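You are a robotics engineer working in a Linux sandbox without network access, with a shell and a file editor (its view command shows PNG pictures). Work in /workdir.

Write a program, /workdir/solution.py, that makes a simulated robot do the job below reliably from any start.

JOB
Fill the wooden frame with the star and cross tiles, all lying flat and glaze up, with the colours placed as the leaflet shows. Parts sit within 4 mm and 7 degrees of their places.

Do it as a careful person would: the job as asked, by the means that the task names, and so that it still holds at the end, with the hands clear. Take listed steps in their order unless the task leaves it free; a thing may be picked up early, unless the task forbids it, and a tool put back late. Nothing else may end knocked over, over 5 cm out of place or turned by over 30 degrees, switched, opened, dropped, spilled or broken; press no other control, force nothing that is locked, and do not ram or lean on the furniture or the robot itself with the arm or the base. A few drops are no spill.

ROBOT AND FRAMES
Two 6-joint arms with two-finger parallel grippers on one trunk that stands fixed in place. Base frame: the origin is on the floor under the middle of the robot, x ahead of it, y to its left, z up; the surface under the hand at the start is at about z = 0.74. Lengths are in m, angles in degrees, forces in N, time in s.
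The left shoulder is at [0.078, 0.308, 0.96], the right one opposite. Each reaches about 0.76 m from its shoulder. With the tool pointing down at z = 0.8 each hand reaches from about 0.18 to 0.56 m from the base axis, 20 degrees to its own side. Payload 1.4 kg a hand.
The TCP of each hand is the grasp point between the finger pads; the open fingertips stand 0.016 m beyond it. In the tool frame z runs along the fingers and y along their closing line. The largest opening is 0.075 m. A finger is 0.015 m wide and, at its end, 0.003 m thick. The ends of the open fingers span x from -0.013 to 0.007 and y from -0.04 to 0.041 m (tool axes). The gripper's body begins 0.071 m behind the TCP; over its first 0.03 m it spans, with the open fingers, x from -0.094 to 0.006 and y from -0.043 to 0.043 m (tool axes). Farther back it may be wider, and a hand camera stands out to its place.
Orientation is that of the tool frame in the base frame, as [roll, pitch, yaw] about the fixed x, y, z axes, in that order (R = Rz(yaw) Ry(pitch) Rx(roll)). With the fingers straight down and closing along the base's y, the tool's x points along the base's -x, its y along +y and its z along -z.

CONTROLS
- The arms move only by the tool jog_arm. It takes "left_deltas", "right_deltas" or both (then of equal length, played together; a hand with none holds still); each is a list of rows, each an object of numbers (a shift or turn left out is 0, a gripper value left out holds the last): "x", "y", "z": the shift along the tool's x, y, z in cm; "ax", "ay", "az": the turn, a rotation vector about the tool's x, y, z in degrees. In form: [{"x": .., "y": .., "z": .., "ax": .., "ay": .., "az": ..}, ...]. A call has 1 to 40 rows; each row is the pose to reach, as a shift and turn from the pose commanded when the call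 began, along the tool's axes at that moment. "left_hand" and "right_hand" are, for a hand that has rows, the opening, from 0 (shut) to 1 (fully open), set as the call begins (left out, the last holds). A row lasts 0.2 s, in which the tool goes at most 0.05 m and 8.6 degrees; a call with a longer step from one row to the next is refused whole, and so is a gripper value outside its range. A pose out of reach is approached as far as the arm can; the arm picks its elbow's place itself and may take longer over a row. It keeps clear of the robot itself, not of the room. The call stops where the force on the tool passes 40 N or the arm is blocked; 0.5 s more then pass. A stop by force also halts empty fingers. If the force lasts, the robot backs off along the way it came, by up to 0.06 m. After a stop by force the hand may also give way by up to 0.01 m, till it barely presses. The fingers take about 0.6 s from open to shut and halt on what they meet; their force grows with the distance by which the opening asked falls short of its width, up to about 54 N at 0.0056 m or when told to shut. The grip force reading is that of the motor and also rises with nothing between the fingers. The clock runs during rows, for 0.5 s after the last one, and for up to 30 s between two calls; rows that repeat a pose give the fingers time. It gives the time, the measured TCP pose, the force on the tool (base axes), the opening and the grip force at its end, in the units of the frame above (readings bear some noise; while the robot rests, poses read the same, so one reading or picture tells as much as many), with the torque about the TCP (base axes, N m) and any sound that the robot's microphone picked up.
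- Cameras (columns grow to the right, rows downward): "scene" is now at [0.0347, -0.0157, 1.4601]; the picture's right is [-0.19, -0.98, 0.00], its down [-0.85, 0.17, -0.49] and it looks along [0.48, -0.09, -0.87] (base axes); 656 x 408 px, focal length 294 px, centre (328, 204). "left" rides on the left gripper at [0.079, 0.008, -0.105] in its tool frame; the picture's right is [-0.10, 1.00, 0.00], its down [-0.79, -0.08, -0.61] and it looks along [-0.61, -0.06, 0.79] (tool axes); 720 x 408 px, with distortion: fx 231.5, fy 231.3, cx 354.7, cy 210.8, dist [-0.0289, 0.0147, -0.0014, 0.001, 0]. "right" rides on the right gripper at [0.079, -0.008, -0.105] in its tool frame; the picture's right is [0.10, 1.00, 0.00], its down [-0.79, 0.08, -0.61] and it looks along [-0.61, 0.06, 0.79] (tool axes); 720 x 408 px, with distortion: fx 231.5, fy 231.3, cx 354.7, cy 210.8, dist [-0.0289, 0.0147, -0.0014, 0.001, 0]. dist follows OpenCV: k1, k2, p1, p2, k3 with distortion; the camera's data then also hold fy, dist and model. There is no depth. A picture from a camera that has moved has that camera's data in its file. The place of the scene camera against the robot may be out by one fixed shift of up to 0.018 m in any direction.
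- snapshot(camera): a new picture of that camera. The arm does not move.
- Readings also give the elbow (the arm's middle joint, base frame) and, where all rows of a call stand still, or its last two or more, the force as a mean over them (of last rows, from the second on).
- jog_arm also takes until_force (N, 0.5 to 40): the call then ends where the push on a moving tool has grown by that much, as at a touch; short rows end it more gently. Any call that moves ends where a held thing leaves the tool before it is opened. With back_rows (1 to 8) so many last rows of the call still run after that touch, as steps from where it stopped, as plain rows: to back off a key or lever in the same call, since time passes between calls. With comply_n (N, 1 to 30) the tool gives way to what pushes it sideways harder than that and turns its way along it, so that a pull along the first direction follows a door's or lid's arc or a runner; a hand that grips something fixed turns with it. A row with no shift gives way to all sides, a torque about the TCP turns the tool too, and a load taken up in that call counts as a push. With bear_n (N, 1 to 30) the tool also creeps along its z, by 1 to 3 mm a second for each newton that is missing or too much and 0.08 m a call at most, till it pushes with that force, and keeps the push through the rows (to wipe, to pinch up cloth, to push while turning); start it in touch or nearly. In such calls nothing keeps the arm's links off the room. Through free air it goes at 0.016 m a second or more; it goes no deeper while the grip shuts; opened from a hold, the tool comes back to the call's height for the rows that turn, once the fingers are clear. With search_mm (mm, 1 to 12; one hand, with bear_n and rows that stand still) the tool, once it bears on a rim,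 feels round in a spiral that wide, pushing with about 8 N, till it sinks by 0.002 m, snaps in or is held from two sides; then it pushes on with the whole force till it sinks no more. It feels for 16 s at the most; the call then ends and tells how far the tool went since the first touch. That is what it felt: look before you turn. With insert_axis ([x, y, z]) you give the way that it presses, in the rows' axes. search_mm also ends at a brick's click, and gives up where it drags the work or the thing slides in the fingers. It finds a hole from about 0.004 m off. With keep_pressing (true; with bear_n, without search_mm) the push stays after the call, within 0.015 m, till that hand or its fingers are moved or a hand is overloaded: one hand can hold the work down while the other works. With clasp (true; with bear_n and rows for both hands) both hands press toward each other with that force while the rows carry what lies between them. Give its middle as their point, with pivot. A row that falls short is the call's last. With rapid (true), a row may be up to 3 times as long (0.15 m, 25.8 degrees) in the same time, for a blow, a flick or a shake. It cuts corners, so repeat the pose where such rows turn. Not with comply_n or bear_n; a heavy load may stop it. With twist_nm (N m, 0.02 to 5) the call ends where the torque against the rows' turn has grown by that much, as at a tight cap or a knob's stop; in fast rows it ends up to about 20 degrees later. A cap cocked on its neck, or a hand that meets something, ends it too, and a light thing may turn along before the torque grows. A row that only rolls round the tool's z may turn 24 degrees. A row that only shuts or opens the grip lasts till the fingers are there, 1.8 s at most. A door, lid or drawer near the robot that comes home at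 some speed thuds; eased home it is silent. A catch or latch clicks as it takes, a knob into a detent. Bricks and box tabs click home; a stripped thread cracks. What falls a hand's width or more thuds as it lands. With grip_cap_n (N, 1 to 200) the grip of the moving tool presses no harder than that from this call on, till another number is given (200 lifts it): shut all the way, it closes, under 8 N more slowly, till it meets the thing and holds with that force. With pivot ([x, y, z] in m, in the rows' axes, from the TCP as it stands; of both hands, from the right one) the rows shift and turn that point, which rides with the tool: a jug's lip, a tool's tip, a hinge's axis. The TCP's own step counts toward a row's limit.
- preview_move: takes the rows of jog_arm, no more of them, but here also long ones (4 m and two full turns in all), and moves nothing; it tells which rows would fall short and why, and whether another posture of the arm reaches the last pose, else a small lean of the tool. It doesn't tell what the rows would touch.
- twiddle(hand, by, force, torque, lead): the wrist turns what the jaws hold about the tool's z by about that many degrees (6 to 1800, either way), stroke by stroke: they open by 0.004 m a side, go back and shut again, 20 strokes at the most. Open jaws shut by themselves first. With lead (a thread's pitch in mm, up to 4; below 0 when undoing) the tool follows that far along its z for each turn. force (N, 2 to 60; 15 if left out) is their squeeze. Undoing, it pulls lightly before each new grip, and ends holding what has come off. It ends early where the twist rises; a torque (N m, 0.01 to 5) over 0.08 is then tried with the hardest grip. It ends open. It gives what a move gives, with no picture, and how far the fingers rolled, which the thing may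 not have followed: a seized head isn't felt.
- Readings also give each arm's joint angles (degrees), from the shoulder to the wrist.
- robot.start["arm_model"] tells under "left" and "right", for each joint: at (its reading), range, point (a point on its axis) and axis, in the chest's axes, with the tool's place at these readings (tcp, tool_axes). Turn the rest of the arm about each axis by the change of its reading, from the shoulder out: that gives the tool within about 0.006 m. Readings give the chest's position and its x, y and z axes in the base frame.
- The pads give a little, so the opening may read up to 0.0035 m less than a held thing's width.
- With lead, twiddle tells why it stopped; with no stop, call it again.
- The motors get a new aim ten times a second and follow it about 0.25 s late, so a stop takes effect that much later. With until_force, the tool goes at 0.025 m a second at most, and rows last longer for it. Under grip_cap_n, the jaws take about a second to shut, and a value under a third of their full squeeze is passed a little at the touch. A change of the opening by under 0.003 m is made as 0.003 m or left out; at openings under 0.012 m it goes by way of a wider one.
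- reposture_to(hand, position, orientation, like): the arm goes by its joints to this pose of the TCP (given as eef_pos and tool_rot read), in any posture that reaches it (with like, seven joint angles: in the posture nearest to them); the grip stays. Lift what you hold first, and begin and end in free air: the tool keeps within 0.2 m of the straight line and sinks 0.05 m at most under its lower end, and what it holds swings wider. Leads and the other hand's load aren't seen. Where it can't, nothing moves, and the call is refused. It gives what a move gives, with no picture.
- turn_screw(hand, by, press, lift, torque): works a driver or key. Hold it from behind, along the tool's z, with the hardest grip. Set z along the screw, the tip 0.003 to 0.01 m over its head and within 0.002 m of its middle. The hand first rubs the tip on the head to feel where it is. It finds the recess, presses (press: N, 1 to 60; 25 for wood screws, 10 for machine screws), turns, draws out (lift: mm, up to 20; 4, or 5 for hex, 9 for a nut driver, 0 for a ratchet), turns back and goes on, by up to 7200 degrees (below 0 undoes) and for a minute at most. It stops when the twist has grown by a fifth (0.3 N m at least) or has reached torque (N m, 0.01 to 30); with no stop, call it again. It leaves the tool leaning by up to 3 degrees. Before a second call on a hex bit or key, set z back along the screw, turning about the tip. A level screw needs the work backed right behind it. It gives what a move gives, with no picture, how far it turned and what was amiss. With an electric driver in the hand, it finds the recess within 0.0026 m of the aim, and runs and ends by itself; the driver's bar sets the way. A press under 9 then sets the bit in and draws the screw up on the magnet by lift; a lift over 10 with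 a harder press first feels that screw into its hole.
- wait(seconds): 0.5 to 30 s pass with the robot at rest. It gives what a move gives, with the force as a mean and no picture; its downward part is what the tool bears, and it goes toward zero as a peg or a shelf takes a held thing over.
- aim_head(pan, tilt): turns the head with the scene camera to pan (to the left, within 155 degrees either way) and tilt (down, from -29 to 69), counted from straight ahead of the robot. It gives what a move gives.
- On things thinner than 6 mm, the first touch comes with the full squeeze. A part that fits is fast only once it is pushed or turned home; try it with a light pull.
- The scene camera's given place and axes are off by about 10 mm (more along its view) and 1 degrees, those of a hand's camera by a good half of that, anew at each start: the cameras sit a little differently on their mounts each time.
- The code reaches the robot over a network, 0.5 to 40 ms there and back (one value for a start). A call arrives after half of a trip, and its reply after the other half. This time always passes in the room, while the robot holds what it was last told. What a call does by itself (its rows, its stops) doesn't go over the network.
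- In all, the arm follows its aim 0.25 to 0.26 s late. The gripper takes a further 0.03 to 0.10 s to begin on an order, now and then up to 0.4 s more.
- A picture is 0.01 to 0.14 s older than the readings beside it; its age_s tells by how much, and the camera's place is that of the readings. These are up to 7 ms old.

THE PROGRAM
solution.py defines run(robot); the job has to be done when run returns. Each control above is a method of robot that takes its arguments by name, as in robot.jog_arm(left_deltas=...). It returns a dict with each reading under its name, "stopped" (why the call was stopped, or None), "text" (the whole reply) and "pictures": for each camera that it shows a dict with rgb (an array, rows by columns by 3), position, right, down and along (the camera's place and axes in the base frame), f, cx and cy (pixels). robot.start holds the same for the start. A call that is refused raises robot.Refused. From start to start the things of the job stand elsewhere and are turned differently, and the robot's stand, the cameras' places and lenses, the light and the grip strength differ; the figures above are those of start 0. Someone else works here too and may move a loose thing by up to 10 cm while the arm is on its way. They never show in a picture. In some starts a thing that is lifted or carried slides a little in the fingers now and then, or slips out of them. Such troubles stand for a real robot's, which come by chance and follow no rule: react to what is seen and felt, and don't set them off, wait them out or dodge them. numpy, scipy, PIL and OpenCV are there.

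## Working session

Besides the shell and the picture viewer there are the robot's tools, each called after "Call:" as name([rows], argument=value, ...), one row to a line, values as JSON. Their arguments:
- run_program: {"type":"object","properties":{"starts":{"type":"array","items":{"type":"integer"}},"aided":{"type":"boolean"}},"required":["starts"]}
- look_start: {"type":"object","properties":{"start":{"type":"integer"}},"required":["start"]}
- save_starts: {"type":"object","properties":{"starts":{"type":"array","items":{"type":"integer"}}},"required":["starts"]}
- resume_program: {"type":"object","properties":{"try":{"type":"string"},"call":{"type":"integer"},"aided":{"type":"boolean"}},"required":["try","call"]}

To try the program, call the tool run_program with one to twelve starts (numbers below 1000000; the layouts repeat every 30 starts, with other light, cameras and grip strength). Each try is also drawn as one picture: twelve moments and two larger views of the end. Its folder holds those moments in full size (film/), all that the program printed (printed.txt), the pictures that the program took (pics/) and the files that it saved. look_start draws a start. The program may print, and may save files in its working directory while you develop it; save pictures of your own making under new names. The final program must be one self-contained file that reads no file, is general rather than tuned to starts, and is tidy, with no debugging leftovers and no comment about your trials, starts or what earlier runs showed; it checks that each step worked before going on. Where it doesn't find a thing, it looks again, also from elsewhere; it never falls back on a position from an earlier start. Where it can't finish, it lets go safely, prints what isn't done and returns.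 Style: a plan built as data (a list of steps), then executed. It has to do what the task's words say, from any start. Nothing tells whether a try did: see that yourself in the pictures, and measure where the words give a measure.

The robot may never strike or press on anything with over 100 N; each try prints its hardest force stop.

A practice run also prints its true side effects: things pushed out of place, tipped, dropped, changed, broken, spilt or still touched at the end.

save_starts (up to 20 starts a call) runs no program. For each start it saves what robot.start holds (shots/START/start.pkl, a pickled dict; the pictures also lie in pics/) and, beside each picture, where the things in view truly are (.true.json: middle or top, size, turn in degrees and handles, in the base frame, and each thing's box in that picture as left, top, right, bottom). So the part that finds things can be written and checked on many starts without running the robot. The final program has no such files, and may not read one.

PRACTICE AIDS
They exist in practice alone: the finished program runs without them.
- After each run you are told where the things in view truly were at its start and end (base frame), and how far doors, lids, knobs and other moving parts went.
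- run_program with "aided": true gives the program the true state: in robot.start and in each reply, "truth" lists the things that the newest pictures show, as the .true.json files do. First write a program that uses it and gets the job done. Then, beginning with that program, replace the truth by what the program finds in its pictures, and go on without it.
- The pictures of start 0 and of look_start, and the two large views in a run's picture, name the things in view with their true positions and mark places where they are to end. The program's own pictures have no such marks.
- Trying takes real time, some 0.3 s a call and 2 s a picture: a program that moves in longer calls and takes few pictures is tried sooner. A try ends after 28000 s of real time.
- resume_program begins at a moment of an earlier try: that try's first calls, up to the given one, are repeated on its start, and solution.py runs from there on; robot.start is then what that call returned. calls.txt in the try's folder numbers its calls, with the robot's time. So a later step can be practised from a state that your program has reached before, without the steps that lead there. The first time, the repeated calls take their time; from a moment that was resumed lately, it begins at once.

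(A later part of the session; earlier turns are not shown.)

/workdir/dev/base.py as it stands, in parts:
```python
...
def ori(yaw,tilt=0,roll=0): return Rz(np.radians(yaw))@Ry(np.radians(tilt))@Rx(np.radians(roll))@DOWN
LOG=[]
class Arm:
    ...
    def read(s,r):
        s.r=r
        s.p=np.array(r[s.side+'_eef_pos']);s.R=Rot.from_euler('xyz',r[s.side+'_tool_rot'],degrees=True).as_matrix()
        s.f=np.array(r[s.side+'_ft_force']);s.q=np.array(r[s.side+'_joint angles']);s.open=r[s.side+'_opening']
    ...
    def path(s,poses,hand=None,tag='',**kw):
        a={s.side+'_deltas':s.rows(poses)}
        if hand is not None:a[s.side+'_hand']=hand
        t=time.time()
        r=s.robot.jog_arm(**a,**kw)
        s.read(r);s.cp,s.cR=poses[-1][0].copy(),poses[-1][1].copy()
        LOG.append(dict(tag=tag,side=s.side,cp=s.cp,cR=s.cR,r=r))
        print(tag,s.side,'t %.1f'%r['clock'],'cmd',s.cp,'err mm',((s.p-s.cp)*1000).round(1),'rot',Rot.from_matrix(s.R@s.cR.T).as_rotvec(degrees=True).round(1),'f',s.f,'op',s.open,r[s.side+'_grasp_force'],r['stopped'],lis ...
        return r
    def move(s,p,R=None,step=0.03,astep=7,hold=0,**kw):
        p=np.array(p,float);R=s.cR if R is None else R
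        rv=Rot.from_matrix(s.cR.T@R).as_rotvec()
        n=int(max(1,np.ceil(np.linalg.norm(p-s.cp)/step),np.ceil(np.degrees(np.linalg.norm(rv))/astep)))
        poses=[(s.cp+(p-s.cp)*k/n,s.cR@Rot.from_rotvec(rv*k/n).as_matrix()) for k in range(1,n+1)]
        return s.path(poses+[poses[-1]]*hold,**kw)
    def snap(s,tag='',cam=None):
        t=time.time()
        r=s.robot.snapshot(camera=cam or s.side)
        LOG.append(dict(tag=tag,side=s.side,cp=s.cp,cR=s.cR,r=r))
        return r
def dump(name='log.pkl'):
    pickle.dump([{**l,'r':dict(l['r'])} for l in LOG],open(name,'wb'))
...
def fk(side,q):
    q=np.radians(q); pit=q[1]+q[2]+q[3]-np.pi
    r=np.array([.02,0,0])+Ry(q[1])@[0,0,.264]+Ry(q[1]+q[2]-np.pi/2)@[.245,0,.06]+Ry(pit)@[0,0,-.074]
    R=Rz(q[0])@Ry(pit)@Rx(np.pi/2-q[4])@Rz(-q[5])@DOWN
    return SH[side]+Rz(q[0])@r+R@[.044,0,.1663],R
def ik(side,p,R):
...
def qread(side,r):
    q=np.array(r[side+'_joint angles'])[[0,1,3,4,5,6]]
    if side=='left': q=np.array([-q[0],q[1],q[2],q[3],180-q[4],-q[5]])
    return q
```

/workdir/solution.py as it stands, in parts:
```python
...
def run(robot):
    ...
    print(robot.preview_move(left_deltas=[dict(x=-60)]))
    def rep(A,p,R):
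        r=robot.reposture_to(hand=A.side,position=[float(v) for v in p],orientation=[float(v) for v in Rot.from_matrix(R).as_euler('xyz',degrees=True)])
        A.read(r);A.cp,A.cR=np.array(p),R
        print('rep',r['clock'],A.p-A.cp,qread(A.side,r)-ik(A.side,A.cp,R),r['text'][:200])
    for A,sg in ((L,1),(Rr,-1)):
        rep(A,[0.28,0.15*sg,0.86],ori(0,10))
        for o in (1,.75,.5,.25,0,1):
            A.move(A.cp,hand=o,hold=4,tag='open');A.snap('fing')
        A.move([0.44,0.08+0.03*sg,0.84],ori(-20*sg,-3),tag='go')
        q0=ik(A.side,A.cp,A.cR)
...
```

Call:
run_program(starts=[4,15], aided=true)

```text
start 4: the program crashed; ended at 55 s after 83 calls; force stops 0; side effects: none; picture: runs/005_start4/film.png
truly, at the start (base frame, m): tile frame middle [0.489, 0.08, 0.757], turned -92.0 degrees; blue star tile middle [0.405, 0.307, 0.754], turned -92.0 degrees; yellow star tile middle [0.493, 0.392, 0.754], turned -66.0 degrees; cross tile middle [0.587, 0.342, 0.754], turned -72.0 degrees; yellow star tile middle [0.408, 0.396, 0.754], turned -53.0 degrees; white star tile middle [0.49, 0.304, 0.754], turned -40.0 degrees; white star tile middle [0.497, 0.481, 0.754], turned -79.0 degrees; blue star tile middle [0.412, 0.484, 0.754], turned -27.0 degrees; half cross tile middle [0.386, -0.181, 0.754], turned -86.0 degrees; cross tile middle [0.55, -0.227, 0.754], turned -101.0 degrees; half cross tile middle [0.384, -0.362, 0.754], turned -99.0 degrees; half cross tile middle [0.385, -0.267, 0.754], turned -21.0 degrees; half cross tile middle [0.435, -0.359, 0.754], turned 84.0 degrees; half cross tile middle [0.446, -0.275, 0.754], turned 99.0 degrees; half cross tile middle [0.452, -0.19, 0.754], turned 174.0 degrees; yellow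 t-shirt middle [0.351, -0.559, 0.773], its own corners (two of the hem, then the upper outer ends) [[0.287, -0.554, 0.741], [0.325, -0.564, 0.741], [0.376, -0.652, 0.741], [0.301, -0.48, 0.741]], the middle of its top edge [0.448, -0.575, 0.741], 22% lying open
truly, at the end (base frame, m): tile frame middle [0.489, 0.08, 0.757], turned -92.0 degrees; blue star tile middle [0.405, 0.307, 0.754], turned -92.0 degrees; yellow star tile middle [0.493, 0.392, 0.754], turned -66.0 degrees; cross tile middle [0.587, 0.342, 0.754], turned -72.0 degrees; yellow star tile middle [0.408, 0.396, 0.754], turned -53.0 degrees; white star tile middle [0.49, 0.304, 0.754], turned -40.0 degrees; white star tile middle [0.497, 0.481, 0.754], turned -79.0 degrees; blue star tile middle [0.412, 0.484, 0.754], turned -27.0 degrees; half cross tile middle [0.386, -0.181, 0.754], turned -86.0 degrees; cross tile middle [0.55, -0.227, 0.754], turned -101.0 degrees; half cross tile middle [0.384, -0.362, 0.754], turned -99.0 degrees; half cross tile middle [0.385, -0.267, 0.754], turned -21.0 degrees; half cross tile middle [0.435, -0.359, 0.754], turned 84.0 degrees; half cross tile middle [0.446, -0.275, 0.754], turned 99.0 degrees; half cross tile middle [0.452, -0.19, 0.754], turned 174.0 degrees; right tile tray middle [0.507, -0.273, 0.747], turned -91.0 degrees
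2.1  0.2  0.2] op 0.0749 0.1 None [] 0.5s
stair left t 30.0 cmd [0.4385 0.1118 0.8392] err mm [-2.9 -0.8 -1.4] rot [ 0.6 -0.3  0.2] f [-1.8  0.   0. ] op 0.0749 0.0 None [] 0.5s
stair left t 30.7 cmd [0.437  0.1135 0.8384] err mm [-1.2 -1.   0.8] rot [ 0.4 -0.8  0.2] f [-1.6  1.2 -0.7] op 0.0749 0.1 None [] 0.5s
stair left t 31.4 cmd [0.4354 0.1153 0.8376] err mm [-0.2 -1.9  4.5] rot [ 0.4 -1.2  0. ] f [-2.6  0.4 -0.9] op 0.0749 0.1 None [] 0.5s
stair left t 32.1 cmd [0.4339 0.117  0.8369] err mm [-0.1 -1.1  4.4] rot [ 0.6 -1.1  0.4] f [-2.4  0.5 -0.2] op 0.0749 0.2 None [] 0.5s
stair left t 32.9 cmd [0.4324 0.1187 0.8363] err mm [ 0.3 -1.6  5.4] rot [ 0.3 -1.4  0.3] f [-2.   0.6  0.3] op 0.0749 0.1 None [] 0.5s
[ 0.1  0.2 -0.1  0.3  0.1  0.3]
 left t 41.0 cmd [0.28 0.35 0.95] err mm [ 8.  -4.  -1.1] rot [-0.4 -1.   0.5] f [0.8 0.  0.3] op 0.0749 0.0 None [] 2.1s
rep 42.3 [ 0.0014 -0.0038  0.007 ] [-0.1728 -0.982  -0.5091  1.076   0.2484 -3.2181] clock: 42.3
left_eef_pos: [0.2864, 0.3463, 0.9493]
left_tool_rot: [-179.5, 0.5, -179.9]
left_ft_force: [0.8, 0.0, 1.1]
left_ft_torque: [-0.03, -0.01, 0.02]
left_opening: 0.0749
left_grasp_force: 0.1
l
open right t 43.8 cmd [ 0.28 -0.15  0.86] err mm [2.7 0.1 6.4] rot [ 0.3 -1.   0.6] f [0.1 0.5 0.3] op 0.075 0.0 None [] 1.0s
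open right t 45.5 cmd [ 0.28 -0.15  0.86] err mm [2.2 0.4 5.6] rot [ 0.3 -0.8  0.5] f [ 0.1 -0.4 -0.3] op 0.056 0.0 None [] 1.1s
open right t 47.3 cmd [ 0.28 -0.15  0.86] err mm [ 2.  -0.2  4.7] rot [ 0.2 -0.6  0.5] f [-0.9 -0.1  0.4] op 0.038 0.1 None [] 1.2s
open right t 49.0 cmd [ 0.28 -0.15  0.86] err mm [2.6 0.  4.7] rot [ 0.2 -0.8  0.5] f [1.4 0.6 0. ] op 0.019 0.0 None [] 1.2s
open right t 50.7 cmd [ 0.28 -0.15  0.86] err mm [2.1 0.7 4.6] rot [ 0.2 -0.8  0.4] f [ 0.9 -0.7  0.2] op 0.0 46.9 None [] 1.0s
open right t 52.9 cmd [ 0.28 -0.15  0.86] err mm [ 2.  -0.1  3.8] rot [ 0.2 -0.7  0.3] f [0.4 1.2 0.4] op 0.0747 0.1 None [] 1.3s
go right t 55.3 cmd [0.44 0.05 0.84] err mm [14.7  5.6  9. ] rot [ 7.4 -6.4 -2.8] f [-1.8 -0.6  0.2] op 0.0747 0.0 None [] 1.6s
Traceback (most recent call last):
  File "solution.py", line 84, in run
    q=q0+amp*s*np.array([1,1,-1,1,1,1])
      ~~^~~~~~~~~~~~~~~~~~~~~~~~~~~~~~~
TypeError: unsupported operand type(s) for +: 'NoneType' and 'float'

start 15: the program crashed; ended at 55 s after 83 calls; force stops 0; side effects: none; picture: runs/005_start15/film.png
truly, at the start (base frame, m): tile frame middle [0.478, 0.059, 0.757], turned -104.0 degrees; blue star tile middle [0.406, 0.268, 0.754], turned -81.0 degrees; yellow star tile middle [0.477, 0.368, 0.754], turned -55.0 degrees; cross tile middle [0.578, 0.337, 0.754], turned -61.0 degrees; yellow star tile middle [0.392, 0.356, 0.754], turned -42.0 degrees; white star tile middle [0.49, 0.281, 0.754], turned -29.0 degrees; white star tile middle [0.463, 0.456, 0.754], turned -68.0 degrees; blue star tile middle [0.379, 0.443, 0.754], turned -16.0 degrees; half cross tile middle [0.371, -0.184, 0.754], turned -77.0 degrees; cross tile middle [0.54, -0.205, 0.754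], turned -92.0 degrees; half cross tile middle [0.396, -0.363, 0.754], turned -90.0 degrees; half cross tile middle [0.383, -0.27, 0.754], turned -12.0 degrees; half cross tile middle [0.446, -0.352, 0.754], turned 93.0 degrees; half cross tile middle [0.445, -0.268, 0.754], turned 108.0 degrees; half cross tile middle [0.437, -0.183, 0.754], turned -177.0 degrees; yellow t-shirt middle [0.351, -0.559, 0.773], its own corners (two of the hem, then the upper outer ends) [[0.287, -0.554, 0.741], [0.325, -0.564, 0.741], [0.376, -0.652, 0.741], [0.301, -0.48, 0.741]], the middle of its top edge [0.448, -0.575, 0.741], 22% lying open
truly, at the end (base frame, m): tile frame middle [0.478, 0.059, 0.757], turned -104.0 degrees; blue star tile middle [0.406, 0.268, 0.754], turned -81.0 degrees; yellow star tile middle [0.477, 0.368, 0.754], turned -55.0 degrees; cross tile middle [0.578, 0.337, 0.754], turned -61.0 degrees; yellow star tile middle [0.392, 0.356, 0.754], turned -42.0 degrees; white star tile middle [0.49, 0.281, 0.754], turned -29.0 degrees; white star tile middle [0.463, 0.456, 0.754], turned -68.0 degrees; blue star tile middle [0.379, 0.443, 0.754], turned -16.0 degrees; half cross tile middle [0.371, -0.184, 0.754], turned -77.0 degrees; cross tile middle [0.54, -0.205, 0.754], turned -92.0 degrees; half cross tile middle [0.396, -0.363, 0.754], turned -90.0 degrees; half cross tile middle [0.383, -0.27, 0.754], turned -12.0 degrees; half cross tile middle [0.446, -0.352, 0.754], turned 93.0 degrees; half cross tile middle [0.445, -0.268, 0.754], turned 108.0 degrees; half cross tile middle [0.437, -0.183, 0.754], turned -177.0 degrees; right tile tray middle [0.504, -0.257, 0.747], turned -82.0 degrees
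 0. ] op 0.0748 0.1 None [] 0.5s
stair left t 29.9 cmd [0.4385 0.1118 0.8392] err mm [-1.5 -0.4 -1.2] rot [ 0.6 -0.5  0.3] f [-2.1  0.  -0.5] op 0.0748 0.0 None [] 0.5s
stair left t 30.6 cmd [0.437  0.1135 0.8384] err mm [-0.4 -1.   1.2] rot [ 0.5 -0.9  0.5] f [-2.1  0.4 -0.7] op 0.0748 0.1 None [] 0.5s
stair left t 31.4 cmd [0.4354 0.1153 0.8376] err mm [-0.2 -1.2  3.6] rot [ 0.4 -1.2  0.6] f [-3.   0.4 -0.5] op 0.0748 0.2 None [] 0.5s
stair left t 32.1 cmd [0.4339 0.117  0.8369] err mm [ 0.6 -0.5  5. ] rot [ 0.3 -1.3  0.7] f [-3.3  1.   0.4] op 0.0748 0.1 None [] 0.6s
stair left t 32.9 cmd [0.4324 0.1187 0.8363] err mm [-0.2 -0.9  4.7] rot [ 0.3 -1.   0.4] f [-2.7  1.1 -0.4] op 0.0748 0.0 None [] 0.5s
[ 0.1  0.1 -0.2  0.1  0.1  0.2]
 left t 40.9 cmd [0.28 0.35 0.95] err mm [10.6 -3.3 -0.5] rot [-0.1 -1.5  1.2] f [0.6 0.8 0.5] op 0.0748 0.0 None [] 1.9s
rep 42.2 [ 0.0009 -0.0043  0.0069] [-0.2728 -0.982  -0.5091  1.276   0.2484 -3.2181] clock: 42.2
left_eef_pos: [0.2873, 0.3481, 0.9498]
left_tool_rot: [-179.8, 0.8, -179.6]
left_ft_force: [1.5, -0.4, 0.6]
left_ft_torque: [-0.02, -0.01, 0.04]
left_opening: 0.0748
left_grasp_force: 0.1

open right t 43.7 cmd [ 0.28 -0.15  0.86] err mm [ 2.4 -0.4  5.4] rot [ 0.3 -0.7  0.4] f [ 0.1 -0.6  1.9] op 0.075 0.0 None [] 0.9s
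open right t 45.5 cmd [ 0.28 -0.15  0.86] err mm [2.8 0.6 5.2] rot [ 0.3 -0.9  0.3] f [-1.   0.6 -0.6] op 0.056 0.0 None [] 1.2s
open right t 47.2 cmd [ 0.28 -0.15  0.86] err mm [2.7 0.4 5.1] rot [ 0.3 -0.9  0.2] f [ 0.4 -0.1  0.5] op 0.038 0.0 None [] 1.2s
open right t 48.9 cmd [ 0.28 -0.15  0.86] err mm [2.3 0.3 4.5] rot [ 0.2 -0.7  0.3] f [-1.2 -0.6  1.2] op 0.019 0.0 None [] 1.1s
open right t 50.7 cmd [ 0.28 -0.15  0.86] err mm [3.  0.5 4.5] rot [ 0.3 -0.8  0.1] f [ 0.4 -0.3  0.7] op 0.0 45.4 None [] 1.1s
open right t 52.8 cmd [ 0.28 -0.15  0.86] err mm [2.7 0.3 4.5] rot [ 0.3 -0.7  0.2] f [-0.5  0.5  1.3] op 0.0748 0.1 None [] 1.3s
go right t 55.1 cmd [0.44 0.05 0.84] err mm [-12.6 -19.1   7.8] rot [ 1.5  0.2 -3. ] f [-2.  -1.9  0.4] op 0.0748 0.0 None [] 1.5s
Traceback (most recent call last):
  File "solution.py", line 84, in run
    q=q0+amp*s*np.array([1,1,-1,1,1,1])
      ~~^~~~~~~~~~~~~~~~~~~~~~~~~~~~~~~
TypeError: unsupported operand type(s) for +: 'NoneType' and 'float'
```

```bash
cd /workdir; ls runs; grep -v "^stair\|^open" runs/*_start15/printed.txt | cut -c1-400 | head -40
```

```text
002_start1
004_start4
005_start15
005_start4
{'stopped': None, 'text': 'left hand would fall short: row 1 (row 1: joint 4 at its end (1 is at the shoulder); short by 0.499 m and 0.0 degrees; no clear posture reaches the last pose from here)', 'left hand would fall short': 'row 1 (row 1: joint 4 at its end (1 is at the shoulder); short by 0.499 m and 0.0 degrees; no clear posture reaches the last pose from here)', 'truth': [{'name': 'tile fra
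rep 1.0 [-0.0055  0.0083  0.0078] [ 0.1728 -0.582  -0.6091  3.076  -0.8484  2.5181] clock: 1.0
left_eef_pos: [0.2745, 0.1583, 0.8678]
left_tool_rot: [178.8, -11.4, 177.8]
left_ft_force: [-0.4, 0.4, 0.6]
left_ft_torque: [0.03, 0.0, -0.01]
left_opening: 0.075
left_grasp_force: 0.1
left
go left t 13.3 cmd [0.44 0.11 0.84] err mm [-5.9 -3.7  5.4] rot [-0.7  0.2  1.5] f [-1.4  1.5  0.3] op 0.0748 0.1 None [] 1.2s
[ 0.1  0.1 -0.2  0.1  0.1  0.2]
 left t 40.9 cmd [0.28 0.35 0.95] err mm [10.6 -3.3 -0.5] rot [-0.1 -1.5  1.2] f [0.6 0.8 0.5] op 0.0748 0.0 None [] 1.9s
rep 42.2 [ 0.0009 -0.0043  0.0069] [-0.2728 -0.982  -0.5091  1.276   0.2484 -3.2181] clock: 42.2
left_eef_pos: [0.2873, 0.3481, 0.9498]
left_tool_rot: [-179.8, 0.8, -179.6]
left_ft_force: [1.5, -0.4, 0.6]
left_ft_torque: [-0.02, -0.01, 0.04]
left_opening: 0.0748
left_grasp_force: 0.1

go right t 55.1 cmd [0.44 0.05 0.84] err mm [-12.6 -19.1   7.8] rot [ 1.5  0.2 -3. ] f [-2.  -1.9  0.4] op 0.0748 0.0 None [] 1.5s
Traceback (most recent call last):
  File "solution.py", line 84, in run
    q=q0+amp*s*np.array([1,1,-1,1,1,1])
      ~~^~~~~~~~~~~~~~~~~~~~~~~~~~~~~~~
TypeError: unsupported operand type(s) for +: 'NoneType' and 'float'
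```

```bash
cd /workdir; python3 - <<'E'
s=open('dev/base.py').read()
s=s.replace("        print(tag,s.side,'t %.1f'","        say(tag,s.side,'t %.1f'")
s=s.replace("LOG=[]\n","LOG=[]\n_f=open('notes.txt','w') if os.path.exists('.link') else None\ndef say(*a):\n    if _f: print(*a,file=_f,flush=True)\n")
s+='''
def rep(A,p,R):
    r=A.robot.reposture_to(hand=A.side,position=[float(v) for v in p],orientation=[float(v) for v in Rot.from_matrix(R).as_euler('xyz',degrees=True)])
    A.read(r);A.cp,A.cR=np.array(p,float),R
    LOG.append(dict(tag='rep',side=A.side,cp=A.cp,cR=A.cR,r=r))
def run(robot):
    try: main(robot)
    finally: dump()
'''
open('dev/base.py','w').write(s)
E
cat > dev/e2.py <<'E'
def main(robot):
    L,Rr=Arm(robot,'left'),Arm(robot,'right')
    for A,sg in ((L,1),(Rr,-1)):
        rep(A,[0.26,0.2*sg,0.86],ori(0,15))
        for o in (1,.75,.5,.25,0,1):
            A.move(A.cp,hand=o,hold=2,tag='open');A.snap('fing')
        A.move([0.42,0.02+0.10*sg,0.84],ori(-20*sg,-3),tag='go')
        q0=ik(A.side,A.cp,A.cR)
        amp=np.array([1.5,2,2,5,4,4.])
        seq=list(np.arange(0,1.01,.2))+list(np.arange(.8,-1.01,-.2))+list(np.arange(-.8,1.01,.2))
        for k,s in enumerate(seq):
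            q=q0+amp*s*np.array([1,1,-1,1,1,1])
            A.path([fk(A.side,q)],tag='stair')
            if A is L: A.snap('stair')
        for k in range(6):
            r=robot.wait(seconds=2);LOG.append(dict(tag='wait',side=A.side,cp=A.cp,cR=A.cR,r=r))
        for k in range(6):
            A.path([(A.cp,A.cR)],tag='same')
        for k in range(6):
            A.path([fk(A.side,q0+amp*(-1)**k)]*3,tag='jump')
        A.move([0.28,0.35*sg,0.95],ori(0,0))
E
cat dev/base.py dev/e2.py > solution.py
```

```text
(no output)
```

Call:
run_program(starts=[29], aided=true)

```text
start 29: the program crashed; ended at 51 s after 80 calls; force stops 0; side effects: none; picture: runs/006_start29/film.png
truly, at the start (base frame, m): tile frame middle [0.464, -0.027, 0.757], turned -83.0 degrees; blue star tile middle [0.382, 0.235, 0.754], turned -97.0 degrees; yellow star tile middle [0.477, 0.313, 0.754], turned -71.0 degrees; cross tile middle [0.567, 0.255, 0.754], turned -77.0 degrees; yellow star tile middle [0.393, 0.323, 0.754], turned -58.0 degrees; white star tile middle [0.467, 0.225, 0.754], turned -45.0 degrees; white star tile middle [0.487, 0.4, 0.754], turned -84.0 degrees; blue star tile middle [0.403, 0.41, 0.754], turned -32.0 degrees; half cross tile middle [0.39, -0.268, 0.754], turned -88.0 degrees; cross tile middle [0.552, -0.32, 0.754], turned -103.0 degrees; half cross tile middle [0.381, -0.448, 0.754], turned -101.0 degrees; half cross tile middle [0.386, -0.354, 0.754], turned -23.0 degrees; half cross tile middle [0.433, -0.447, 0.754], turned 82.0 degrees; half cross tile middle [0.447, -0.364, 0.754], turned 97.0 degrees; half cross tile middle [0.455, -0.279, 0.754], turned 172.0 degrees; left tile tray middle [0.525, 0.307, 0.747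], turned -97.0 degrees
truly, at the end (base frame, m): tile frame middle [0.464, -0.027, 0.757], turned -83.0 degrees; blue star tile middle [0.382, 0.235, 0.754], turned -97.0 degrees; yellow star tile middle [0.477, 0.313, 0.754], turned -71.0 degrees; cross tile middle [0.567, 0.255, 0.754], turned -77.0 degrees; yellow star tile middle [0.393, 0.323, 0.754], turned -58.0 degrees; white star tile middle [0.467, 0.225, 0.754], turned -45.0 degrees; white star tile middle [0.487, 0.4, 0.754], turned -84.0 degrees; blue star tile middle [0.403, 0.41, 0.754], turned -32.0 degrees; half cross tile middle [0.39, -0.268, 0.754], turned -88.0 degrees; cross tile middle [0.552, -0.32, 0.754], turned -103.0 degrees; half cross tile middle [0.381, -0.448, 0.754], turned -101.0 degrees; half cross tile middle [0.386, -0.354, 0.754], turned -23.0 degrees; half cross tile middle [0.433, -0.447, 0.754], turned 82.0 degrees; half cross tile middle [0.447, -0.364, 0.754], turned 97.0 degrees; half cross tile middle [0.455, -0.279, 0.754], turned 172.0 degrees; left tile tray middle [0.525, 0.307, 0.747], turned -97.0 degrees
Traceback (most recent call last):
  File "solution.py", line 77, in run
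    try: main(robot)
         ~~~~^^^^^^^
  File "solution.py", line 98, in main
    A.path([fk(A.side,q0+amp*(-1)**k)]*3,tag='jump')
    ~~~~~~^^^^^^^^^^^^^^^^^^^^^^^^^^^^^^^^^^^^^^^^^^
  File "solution.py", line 31, in path
    r=s.robot.jog_arm(**a,**kw)
Refused: row 1 steps farther than a row can; nothing moved
```

```bash
cd /workdir; cat > dev/an1.py <<'E'
import sys; sys.path.insert(0,'dev')
from base import *
np.set_printoptions(precision=2,suppress=True,linewidth=200,formatter={'float':lambda v:'%6.2f'%v})
log=pickle.load(open(sys.argv[1]+'/log.pkl','rb'))
for l in log:
    r=l['r']
    if 'clock' not in r: continue
    s=l['side'];qc=ik(s,l['cp'],l['cR']);q=qread(s,r)
    p=np.array(r[s+'_eef_pos']);R=Rot.from_euler('xyz',r[s+'_tool_rot'],degrees=True).as_matrix()
    print(l['tag'][:5].ljust(5),s[0],'%5.1f'%r['clock'],'cmd-read',qc-q,'read',q, 'fk',(fk(s,q)[0]-p)*1000 if l['tag']=='rep' else '')
E
python3 dev/an1.py runs/*_start29 | head -64
```

```text
rep   l   1.1 cmd-read [  0.30   0.47   0.52  -2.80   1.31   1.21] read [-19.60  18.10 115.50  62.40  93.60 -19.90] fk [  0.08   0.11  -0.04]
open  l   2.2 cmd-read [  0.30   0.47   0.42  -0.40   0.81   0.61] read [-19.60  18.10 115.60  60.00  94.10 -19.30] fk 
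open  l   3.6 cmd-read [  0.20   0.47   0.42  -0.30   0.61   0.51] read [-19.50  18.10 115.60  59.90  94.30 -19.20] fk 
open  l   4.9 cmd-read [  0.20   0.47   0.42  -0.30   0.61   0.61] read [-19.50  18.10 115.60  59.90  94.30 -19.30] fk 
open  l   6.3 cmd-read [  0.20   0.47   0.42  -0.30   0.61   0.61] read [-19.50  18.10 115.60  59.90  94.30 -19.30] fk 
open  l   7.6 cmd-read [  0.20   0.47   0.42  -0.30   0.61   0.61] read [-19.50  18.10 115.60  59.90  94.30 -19.30] fk 
open  l   9.3 cmd-read [  0.20   0.47   0.32  -0.30   0.61   0.61] read [-19.50  18.10 115.70  59.90  94.30 -19.30] fk 
go    l  11.1 cmd-read [ -0.14   1.76  -1.57  -0.17  -0.92   1.37] read [-25.90  39.30  82.00  55.70  90.60  -7.40] fk 
stair l  11.8 cmd-read [ -0.14   1.56  -1.37  -0.07  -0.52   0.77] read [-25.90  39.50  81.80  55.60  90.20  -6.80] fk 
stair l  12.6 cmd-read [ -0.04   1.56  -1.37   0.63   0.08   0.57] read [-25.70  39.90  81.40  55.90  90.40  -5.80] fk 
stair l  13.3 cmd-read [  0.26   1.36  -1.17   0.73   0.78   0.67] read [-25.70  40.50  80.80  56.80  90.50  -5.10] fk 
stair l  14.1 cmd-read [  0.46   1.46  -1.27   0.73   0.88   0.57] read [-25.60  40.80  80.50  57.80  91.20  -4.20] fk 
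stair l  14.8 cmd-read [  0.56   1.36  -1.37   0.83   1.18   0.77] read [-25.40  41.30  80.20  58.70  91.70  -3.60] fk 
stair l  15.6 cmd-read [  0.36   1.36  -1.27   0.83   0.98   0.87] read [-24.90  41.70  79.70  59.70  92.70  -2.90] fk 
stair l  16.3 cmd-read [  0.06   0.86  -0.27  -0.37   0.08  -0.03] read [-24.90  41.80  79.10  59.90  92.80  -2.80] fk 
stair l  17.0 cmd-read [ -0.04   0.46   0.13  -0.77  -0.62  -0.73] read [-25.10  41.80  79.10  59.30  92.70  -2.90] fk 
stair l  17.8 cmd-read [ -0.24   0.16   0.43  -0.67  -0.82  -0.73] read [-25.20  41.70  79.20  58.20  92.10  -3.70] fk 
stair l  18.6 cmd-read [ -0.54  -0.24   0.83  -1.07  -0.82  -0.73] read [-25.20  41.70  79.20  57.60  91.30  -4.50] fk 
stair l  19.4 cmd-read [ -0.34  -0.64   0.83  -0.87  -1.02  -0.83] read [-25.70  41.70  79.60  56.40  90.70  -5.20] fk 
stair l  20.1 cmd-read [ -0.34  -1.04   0.63  -0.87  -0.82  -0.63] read [-26.00  41.70  80.20  55.40  89.70  -6.20] fk 
stair l  20.9 cmd-read [ -0.34  -1.34   0.63  -0.77  -0.82  -0.53] read [-26.30  41.60  80.60  54.30  88.90  -7.10] fk 
stair l  21.6 cmd-read [ -0.44  -1.74   1.03  -1.07  -0.92  -0.83] read [-26.50  41.60  80.60  53.60  88.20  -7.60] fk 
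stair l  22.4 cmd-read [ -0.24  -1.44   0.53  -0.67  -0.82  -0.53] read [-27.00  40.90  81.50  52.20  87.30  -8.70] fk 
stair l  23.1 cmd-read [ -0.44  -1.34   0.43  -0.67  -1.02  -0.63] read [-27.10  40.40  82.00  51.20  86.70  -9.40] fk 
stair l  23.9 cmd-read [ -0.14  -0.94   0.03   0.53  -0.12   0.27] read [-27.10  40.40  82.00  51.00  86.60  -9.50] fk 
stair l  24.6 cmd-read [  0.16  -0.54  -0.37   0.83   0.58   0.67] read [-27.10  40.40  82.00  51.70  86.70  -9.10] fk 
stair l  25.4 cmd-read [  0.16  -0.24  -0.77   0.73   0.68   0.67] read [-26.80  40.50  82.00  52.80  87.40  -8.30] fk 
stair l  26.1 cmd-read [  0.46   0.16  -0.97   0.73   0.78   0.67] read [-26.80  40.50  81.80  53.80  88.10  -7.50] fk 
stair l  26.9 cmd-read [  0.26   0.56  -0.57   0.43   0.78   0.87] read [-26.30  40.50  81.00  55.10  88.90  -6.90] fk 
stair l  27.6 cmd-read [  0.36   0.96  -0.87   0.53   0.78   0.77] read [-26.10  40.50  80.90  56.00  89.70  -6.00] fk 
stair l  28.3 cmd-read [  0.46   1.26  -0.77   0.43   0.68   0.67] read [-25.90  40.60  80.40  57.10  90.60  -5.10] fk 
stair l  29.1 cmd-read [  0.56   1.16  -0.67   0.43   0.98   0.97] read [-25.70  41.10  79.90  58.10  91.10  -4.60] fk 
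stair l  29.8 cmd-read [  0.36   1.36  -1.07   0.73   0.88   0.97] read [-25.20  41.30  79.90  58.80  92.00  -3.80] fk 
stair l  30.6 cmd-read [  0.36   1.16  -0.87   0.53   0.88   0.67] read [-24.90  41.90  79.30  60.00  92.80  -2.70] fk 
wait  l  33.1 cmd-read [  0.36   1.16  -0.87   0.53   0.68   0.47] read [-24.90  41.90  79.30  60.00  93.00  -2.50] fk 
wait  l  35.6 cmd-read [  0.36   1.16  -0.77   0.53   0.68   0.47] read [-24.90  41.90  79.20  60.00  93.00  -2.50] fk 
wait  l  38.1 cmd-read [  0.26   1.06  -0.77   0.53   0.68   0.47] read [-24.80  42.00  79.20  60.00  93.00  -2.50] fk 
wait  l  40.6 cmd-read [  0.26   1.06  -0.67   0.43   0.68   0.47] read [-24.80  42.00  79.10  60.10  93.00  -2.50] fk 
wait  l  43.1 cmd-read [  0.26   1.06  -0.67   0.43   0.58   0.47] read [-24.80  42.00  79.10  60.10  93.10  -2.50] fk 
wait  l  45.7 cmd-read [  0.26   1.06  -0.57   0.43   0.58   0.47] read [-24.80  42.00  79.00  60.10  93.10  -2.50] fk 
same  l  46.4 cmd-read [  0.26   1.06  -0.57   0.43   0.58   0.47] read [-24.80  42.00  79.00  60.10  93.10  -2.50] fk 
same  l  47.1 cmd-read [  0.26   1.06  -0.57   0.43   0.58   0.47] read [-24.80  42.00  79.00  60.10  93.10  -2.50] fk 
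same  l  47.8 cmd-read [  0.26   1.06  -0.57   0.43   0.58   0.47] read [-24.80  42.00  79.00  60.10  93.10  -2.50] fk 
same  l  48.6 cmd-read [  0.26   1.06  -0.57   0.43   0.58   0.47] read [-24.80  42.00  79.00  60.10  93.10  -2.50] fk 
same  l  49.3 cmd-read [  0.26   1.06  -0.57   0.43   0.58   0.47] read [-24.80  42.00  79.00  60.10  93.10  -2.50] fk 
same  l  50.0 cmd-read [  0.26   0.96  -0.57   0.43   0.58   0.37] read [-24.80  42.10  79.00  60.10  93.10  -2.40] fk 
jump  l  51.1 cmd-read [  0.26   1.06   0.23   0.33   0.58   0.47] read [-24.80  42.00  82.20  60.20  93.10  -2.50] fk 
```

```bash
cd /workdir; cat > dev/vis0.py <<'E'
import json, numpy as np, cv2
from scipy.spatial.transform import Rotation as Rot
def rigid(R=np.eye(3),p=(0,0,0)):
    T=np.eye(4);T[:3,:3]=R;T[:3,3]=p;return T
def twist(x):
    return rigid(cv2.Rodrigues(np.array(x[3:6],float))[0],x[:3])
def planar(x,y,yaw,z=0.):
    c,s=np.cos(yaw),np.sin(yaw);return np.array([[c,-s,0,x],[s,c,0,y],[0,0,1,z],[0,0,0,1.]])
def apply(T,P): return P@T[:3,:3].T+T[:3,3]
inv=np.linalg.inv
class View:
    def __init__(s,pic):
        s.rgb=np.asarray(pic['rgb']);s.img=s.rgb.astype(np.float32)
        s.f=np.array([pic['f'],pic.get('fy',pic['f'])]);s.c=np.array([pic['cx'],pic['cy']])
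        s.dist=np.array(pic.get('dist',np.zeros(5)),float)
        R=np.array([pic['right'],pic['down'],pic['along']]).T
        s.T=rigid(Rot.from_matrix(R).as_matrix(),pic['position'])
    def project(s,P):
        z=np.maximum(P[...,2],1e-3);x,y=P[...,0]/z,P[...,1]/z
        k1,k2,p1,p2,k3=s.dist;r2=x*x+y*y;k=1+r2*(k1+r2*(k2+r2*k3))
        return np.stack([x*k+2*p1*x*y+p2*(r2+2*x*x),y*k+p1*(r2+2*y*y)+2*p2*x*y],-1)*s.f+s.c
    def sample(s,uv,img=None):
        uv=uv.astype(np.float32)
        return cv2.remap(s.img if img is None else img,uv[...,0],uv[...,1],cv2.INTER_CUBIC,borderMode=cv2.BORDER_REPLICATE)
def load(f):
    d=json.load(open(f.replace('.png','.json')));d['rgb']=cv2.imread(f)[:,:,::-1].copy();return View(d)
def inset(poly,d):
    e=np.roll(poly,-1,0)-poly;e/=np.linalg.norm(e,axis=1)[:,None];n=np.c_[-e[:,1],e[:,0]];m=np.roll(n,1,0)
    return poly+d*(n+m)/(1+(n*m).sum(1))[:,None]
S=0.032;A=S/2**.5;B=S-A
def quad(p): 
    p=np.array(p);return np.vstack([p@planar(0,0,k*np.pi/2)[:2,:2].T for k in range(4)])
NOM={'star':quad([(S,0),(A,B),(A,A),(B,A)]),'cross':quad([(S,0),(A,B),(B,B),(B,A)]),
 'half':np.array([(-S,0),(S,0),(A,B),(B,B),(B,A),(0,S),(-B,A),(-B,B),(-A,B)]),
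 'corner':np.array([(0,0),(S,0),(A,B),(B,B),(B,A),(0,S)])}
def rect(a,b): return np.array([(-a,-b),(a,-b),(a,b),(-a,b)])
def trace(poly,z,counts,closed=True):
    P=[];T=[]
    for a,b,n in zip(poly,np.roll(poly,-1,0),counts):
        t=(np.arange(n)+1)/(n+1)
        P.append(a+t[:,None]*(b-a));T.append(np.tile((b-a)/np.linalg.norm(b-a),(n,1)))
    P=np.vstack(P);T=np.vstack(T)
    return np.c_[P,np.full(len(P),z)],np.c_[T,np.zeros(len(T))]
def counts(poly,sp): return np.maximum(1,np.round(np.linalg.norm(np.roll(poly,-1,0)-poly,axis=1)/sp)-1).astype(int)
def candidates(v,P,T,w,K=3):
    uv=v.project(P);t=v.project(P+T*1e-4)-uv;t/=np.linalg.norm(t,axis=1)[:,None]+1e-12;n=np.c_[-t[:,1],t[:,0]]
    d=np.arange(-w-1.5,w+1.6,.5)
    base=uv[:,None]+d[None,:,None]*n[:,None]
    prof=sum(v.sample(base+k*t[:,None]) for k in(-1,0,1))/3
    prof=np.log(np.maximum(prof,0)+25)
    g=np.linalg.norm(prof[:,4:]-prof[:,:-4]+prof[:,3:-1]-prof[:,1:-3],axis=2);d=d[2:-2]
    a,b,c=g[:,:-2],g[:,1:-1],g[:,2:]
    pk=np.where((b>a)&(b>=c),b,0);off=d[1:-1]+.25*(a-c)/np.minimum(a-2*b+c,-1e-9)
    i=np.argsort(-pk,1)[:,:K];st=np.take_along_axis(pk,i,1);off=np.where(st>0,np.take_along_axis(off,i,1),0)
    return uv,n,off,st
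def fit(v,model,x,sigma,visible,stages=(8,4,2.5,2),x0=None,noise=.7):
    x=np.array(x,float);x0=x.copy() if x0 is None else x0;sigma=np.array(sigma,float)
    for w in stages:
        P,T=model(x);uv=v.project(P)
        ok=visible(x,P,uv)&(uv[:,0]>3)&(uv[:,1]>3)&(uv[:,0]<v.img.shape[1]-4)&(uv[:,1]<v.img.shape[0]-4)&(P[:,2]>.02)
        uv,n,off,st=candidates(v,P[ok],T[ok],w)
        J=np.stack([((v.project(model(x+np.eye(len(x))[k]*1e-5)[0][ok])-uv)*n).sum(1)/1e-5 for k in range(len(x))],1)
        q=st**2/(st**2+.2**2);dx=np.zeros(len(x))
        for sg in np.geomspace(w/2,max(w/5,.5),6):
            r=off-(J@dx)[:,None];k=q*np.exp(-.5*(r/sg)**2);wt=k/(k.sum(1,keepdims=True)+.15)
            W=wt.sum(1)/noise**2;y=(wt*off).sum(1)/noise**2
            H=J.T@(J*W[:,None])+np.diag(1/sigma**2)
            dx=np.linalg.solve(H,J.T@y+(x0-x)/sigma**2)
        x=x+dx
    best=k.argmax(1);res=r[np.arange(len(r)),best]
    return x,dict(H=H,ok=ok,res=res,w=wt.sum(1),score=k.max(1).mean(),J=J,uv=uv+n*(J@dx)[:,None],n=n)
def draw(v,infos,sc=3,box=None):
    im=cv2.resize(v.rgb[:,:,::-1],None,fx=sc,fy=sc,interpolation=cv2.INTER_CUBIC)
    for I in infos:
        for p,w in zip(I['uv'],I['w']):
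            cv2.circle(im,tuple(((p+.5)*sc*16-8).astype(int).tolist()),20,(0,255,0) if w>.5 else (0,0,255),-1,cv2.LINE_AA,4)
    if box is None:
        a=np.vstack([I['uv'] for I in infos]);box=np.r_[np.maximum(a.min(0)-20,0),a.max(0)+20]
    b=(np.array(box)*sc).astype(int)
    return im[b[1]:b[3],b[0]:b[2]][::-1,::-1].copy()
def sheet(ims,f,cols=2):
    h=max(i.shape[0] for i in ims);w=max(i.shape[1] for i in ims)
    ims=[np.pad(i,((0,h-i.shape[0]),(0,w-i.shape[1]),(0,0))) for i in ims]
    while len(ims)%cols: ims.append(np.zeros_like(ims[0]))
    cv2.imwrite(f,np.vstack([np.hstack(ims[i:i+cols]) for i in range(0,len(ims),cols)]))
E
cat > dev/geo1.py <<'E'
import sys,glob; sys.path.insert(0,'dev')
from vis0 import *
np.set_printoptions(precision=2,suppress=True,linewidth=200)
# geometry: zrim, zfloor, inner a,b, tile inset, table z, outer b
G0=np.array([.030,.018,.0964,.0644,.0004,0.,.0824])
def frame(g):
    parts=[trace(rect(.1144,g[6]),g[0],counts(rect(.1144,.0824),.004)),trace(rect(g[2],g[3]),g[0],counts(rect(.0964,.0644),.004)),
      trace(rect(g[2],g[3]),g[1],counts(rect(.0964,.0644),.006)),trace(rect(.1144,g[6]),g[5],counts(rect(.1144,.0824),.006))]
    for k,(x,y) in enumerate(rect(.096,.064)):
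        parts.append(trace(apply(planar(x,y,k*np.pi/2),np.c_[inset(NOM['corner'],g[4]),np.zeros(6)])[:,:2],.035,counts(NOM['corner'],.002)))
    return np.vstack([p[0] for p in parts]),np.vstack([p[1] for p in parts])
Hm=np.zeros((400,520),np.float32)
def fill(poly,z): cv2.fillPoly(Hm,[np.round((poly/.0005+[260,200])*16).astype(np.int32)],z,shift=4)
fill(rect(.114,.082),.030);fill(rect(.0968,.0648),.018)
for k,(x,y) in enumerate(rect(.096,.064)): fill(apply(planar(x,y,k*np.pi/2),np.c_[NOM['corner'],np.zeros(6)])[:,:2],.035)
P0=frame(G0)[0]
def vis(C):
    ok=np.ones(len(P0),bool)
    for h in np.arange(.0015,.035,.001):
        q=P0+(C-P0)*(h/(C[2]-P0[:,2]))[:,None];ij=np.clip(np.round(q[:,:2]/.0005+[260,200]).astype(int),0,[519,399])
        ok&=Hm[ij[:,1],ij[:,0]]<q[:,2]
    return ok
def fmask(v,side):
    m=np.zeros(v.img.shape[:2],np.uint8)
    g=cv2.GaussianBlur(v.img,(0,0),1);d=((g.max(2)<85)&(g[...,0]<g[...,2]*1.12)&(g[...,1]<g[...,2]*1.15)).astype(np.uint8)
    d=cv2.morphologyEx(d,cv2.MORPH_OPEN,np.ones((3,3)))
    return cv2.dilate(d,np.ones((9,9)))
def fitframe(v,F,side,geo=False,g=G0,coarse=True):
    m=fmask(v,side);Tc=inv(v.T)@F
    def visible(x,P,uv):
        ij=np.clip(uv.round().astype(int),0,[719,407]);return vis(inv(Tc@twist(x))[:3,3])&(m[ij[:,1],ij[:,0]]==0)
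    PT=frame(g)
    def model(x):
        P,T=frame(g+x[6:]) if len(x)>6 else PT;M=Tc@twist(x);return apply(M,P),T@M[:3,:3].T
    best=None;rng=np.random.default_rng(0)
    for k in range(14 if coarse else 1):
        x=rng.normal(size=6)*[.008,.008,.005,.02,.02,.02]*(k>0)
        x,I=fit(v,model,x,[.02]*3+[.08]*3,visible,(16,10,6,4,2.5,2),x0=np.zeros(6))
        if best is None or I['score']>best[1]['score']: best=x,I
        if I['score']>.7: break
    x,I=best
    if geo: x,I=fit(v,model,np.r_[x,np.zeros(7)],[.02]*3+[.08]*3+[.003]*7,visible,(4,2.5,2,2))
    return F@inv(Tc@twist(x)),x,I
if __name__=='__main__':
    ims=[];Hs=np.zeros((7,7));bs=np.zeros(7)
    for d,F,fs in (('runs/004_start4',planar(.489,.08,np.radians(-92),.74),['002_right','014_right','035_left','037_left','039_left','042_left']),
      ('runs/006_start29',planar(.464,-.027,np.radians(-83),.74),[f.split('/')[-1][:-4] for f in sorted(glob.glob('runs/006_start29/pics/*left.png'))[8::9]])):
      for f in fs:
        v=load(f'{d}/pics/{f}.png');C,x,I=fitframe(v,F,f[4:],True)
        print(f,'score %.2f rms %.2f'%(I['score'],np.sqrt(np.average(I['res']**2,weights=I['w']))),'geo',(G0+x[6:])*1000,'cam err',(C[:3,3]-v.T[:3,3])*1000,Rot.from_matrix(C[:3,:3]@v.T[:3,:3].T).as_rotvec(degrees=True))
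        h=inv(inv(I['H'])[6:,6:]);Hs+=h;bs+=h@x[6:]
        ims.append(draw(v,[I],2))
    print((G0+np.linalg.solve(Hs,bs))*1000,np.sqrt(np.diag(inv(Hs)))*1000)
    sheet(ims[1:7],'dev/a.png',2)
E
time python3 dev/geo1.py
```

```text
002_right score 0.50 rms 0.19 geo [25.83 25.36 96.98 64.11  0.33  0.37 82.52] cam err [112.72 -24.08  96.11] [-3.51 34.38  2.55]
014_right score 0.81 rms 0.24 geo [26.31 19.09 95.94 64.34  0.74  0.   82.68] cam err [14.79 -9.92  8.38] [-2.04  2.5   1.53]
035_left score 0.84 rms 0.21 geo [25.88 17.51 96.55 64.31  1.04  0.   81.73] cam err [-13.82   4.39  -2.77] [-0.68 -3.64 -1.12]
037_left score 0.85 rms 0.19 geo [27.37 19.22 96.46 64.   -0.01  0.   81.51] cam err [-13.22   2.99   0.19] [-0.56 -3.19 -1.27]
039_left score 0.83 rms 0.21 geo [28.92 20.55 96.83 65.16  0.03  0.   82.61] cam err [-15.03   2.19   4.39] [ 0.19 -3.01 -0.6 ]
042_left score 0.81 rms 0.28 geo [27.21 18.68 96.62 64.26  0.41  0.   82.15] cam err [-5.02 -3.28  7.29] [-0.96 -3.45 -0.24]
020_left score 0.85 rms 0.23 geo [26.81 18.55 96.52 64.44  0.76  0.   81.77] cam err [-2.6  -6.95  7.46] [ 0.28 -0.37  2.84]
039_left score 0.86 rms 0.25 geo [26.79 18.65 96.52 64.57  0.72  0.56 82.65] cam err [-3.49 -6.05  8.22] [ 0.42 -0.2   3.07]
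058_left score 0.83 rms 0.26 geo [26.51 18.23 96.53 64.84  1.11 -2.11 82.07] cam err [-4.39 -8.22  7.68] [ 0.47 -0.41  2.82]
[27.09 19.14 96.46 64.33  0.47 -0.3  81.83] [0.1  0.14 0.07 0.06 0.04 0.91 0.07]
real	0m3.608s
user	0m3.623s
sys	0m0.099s
```

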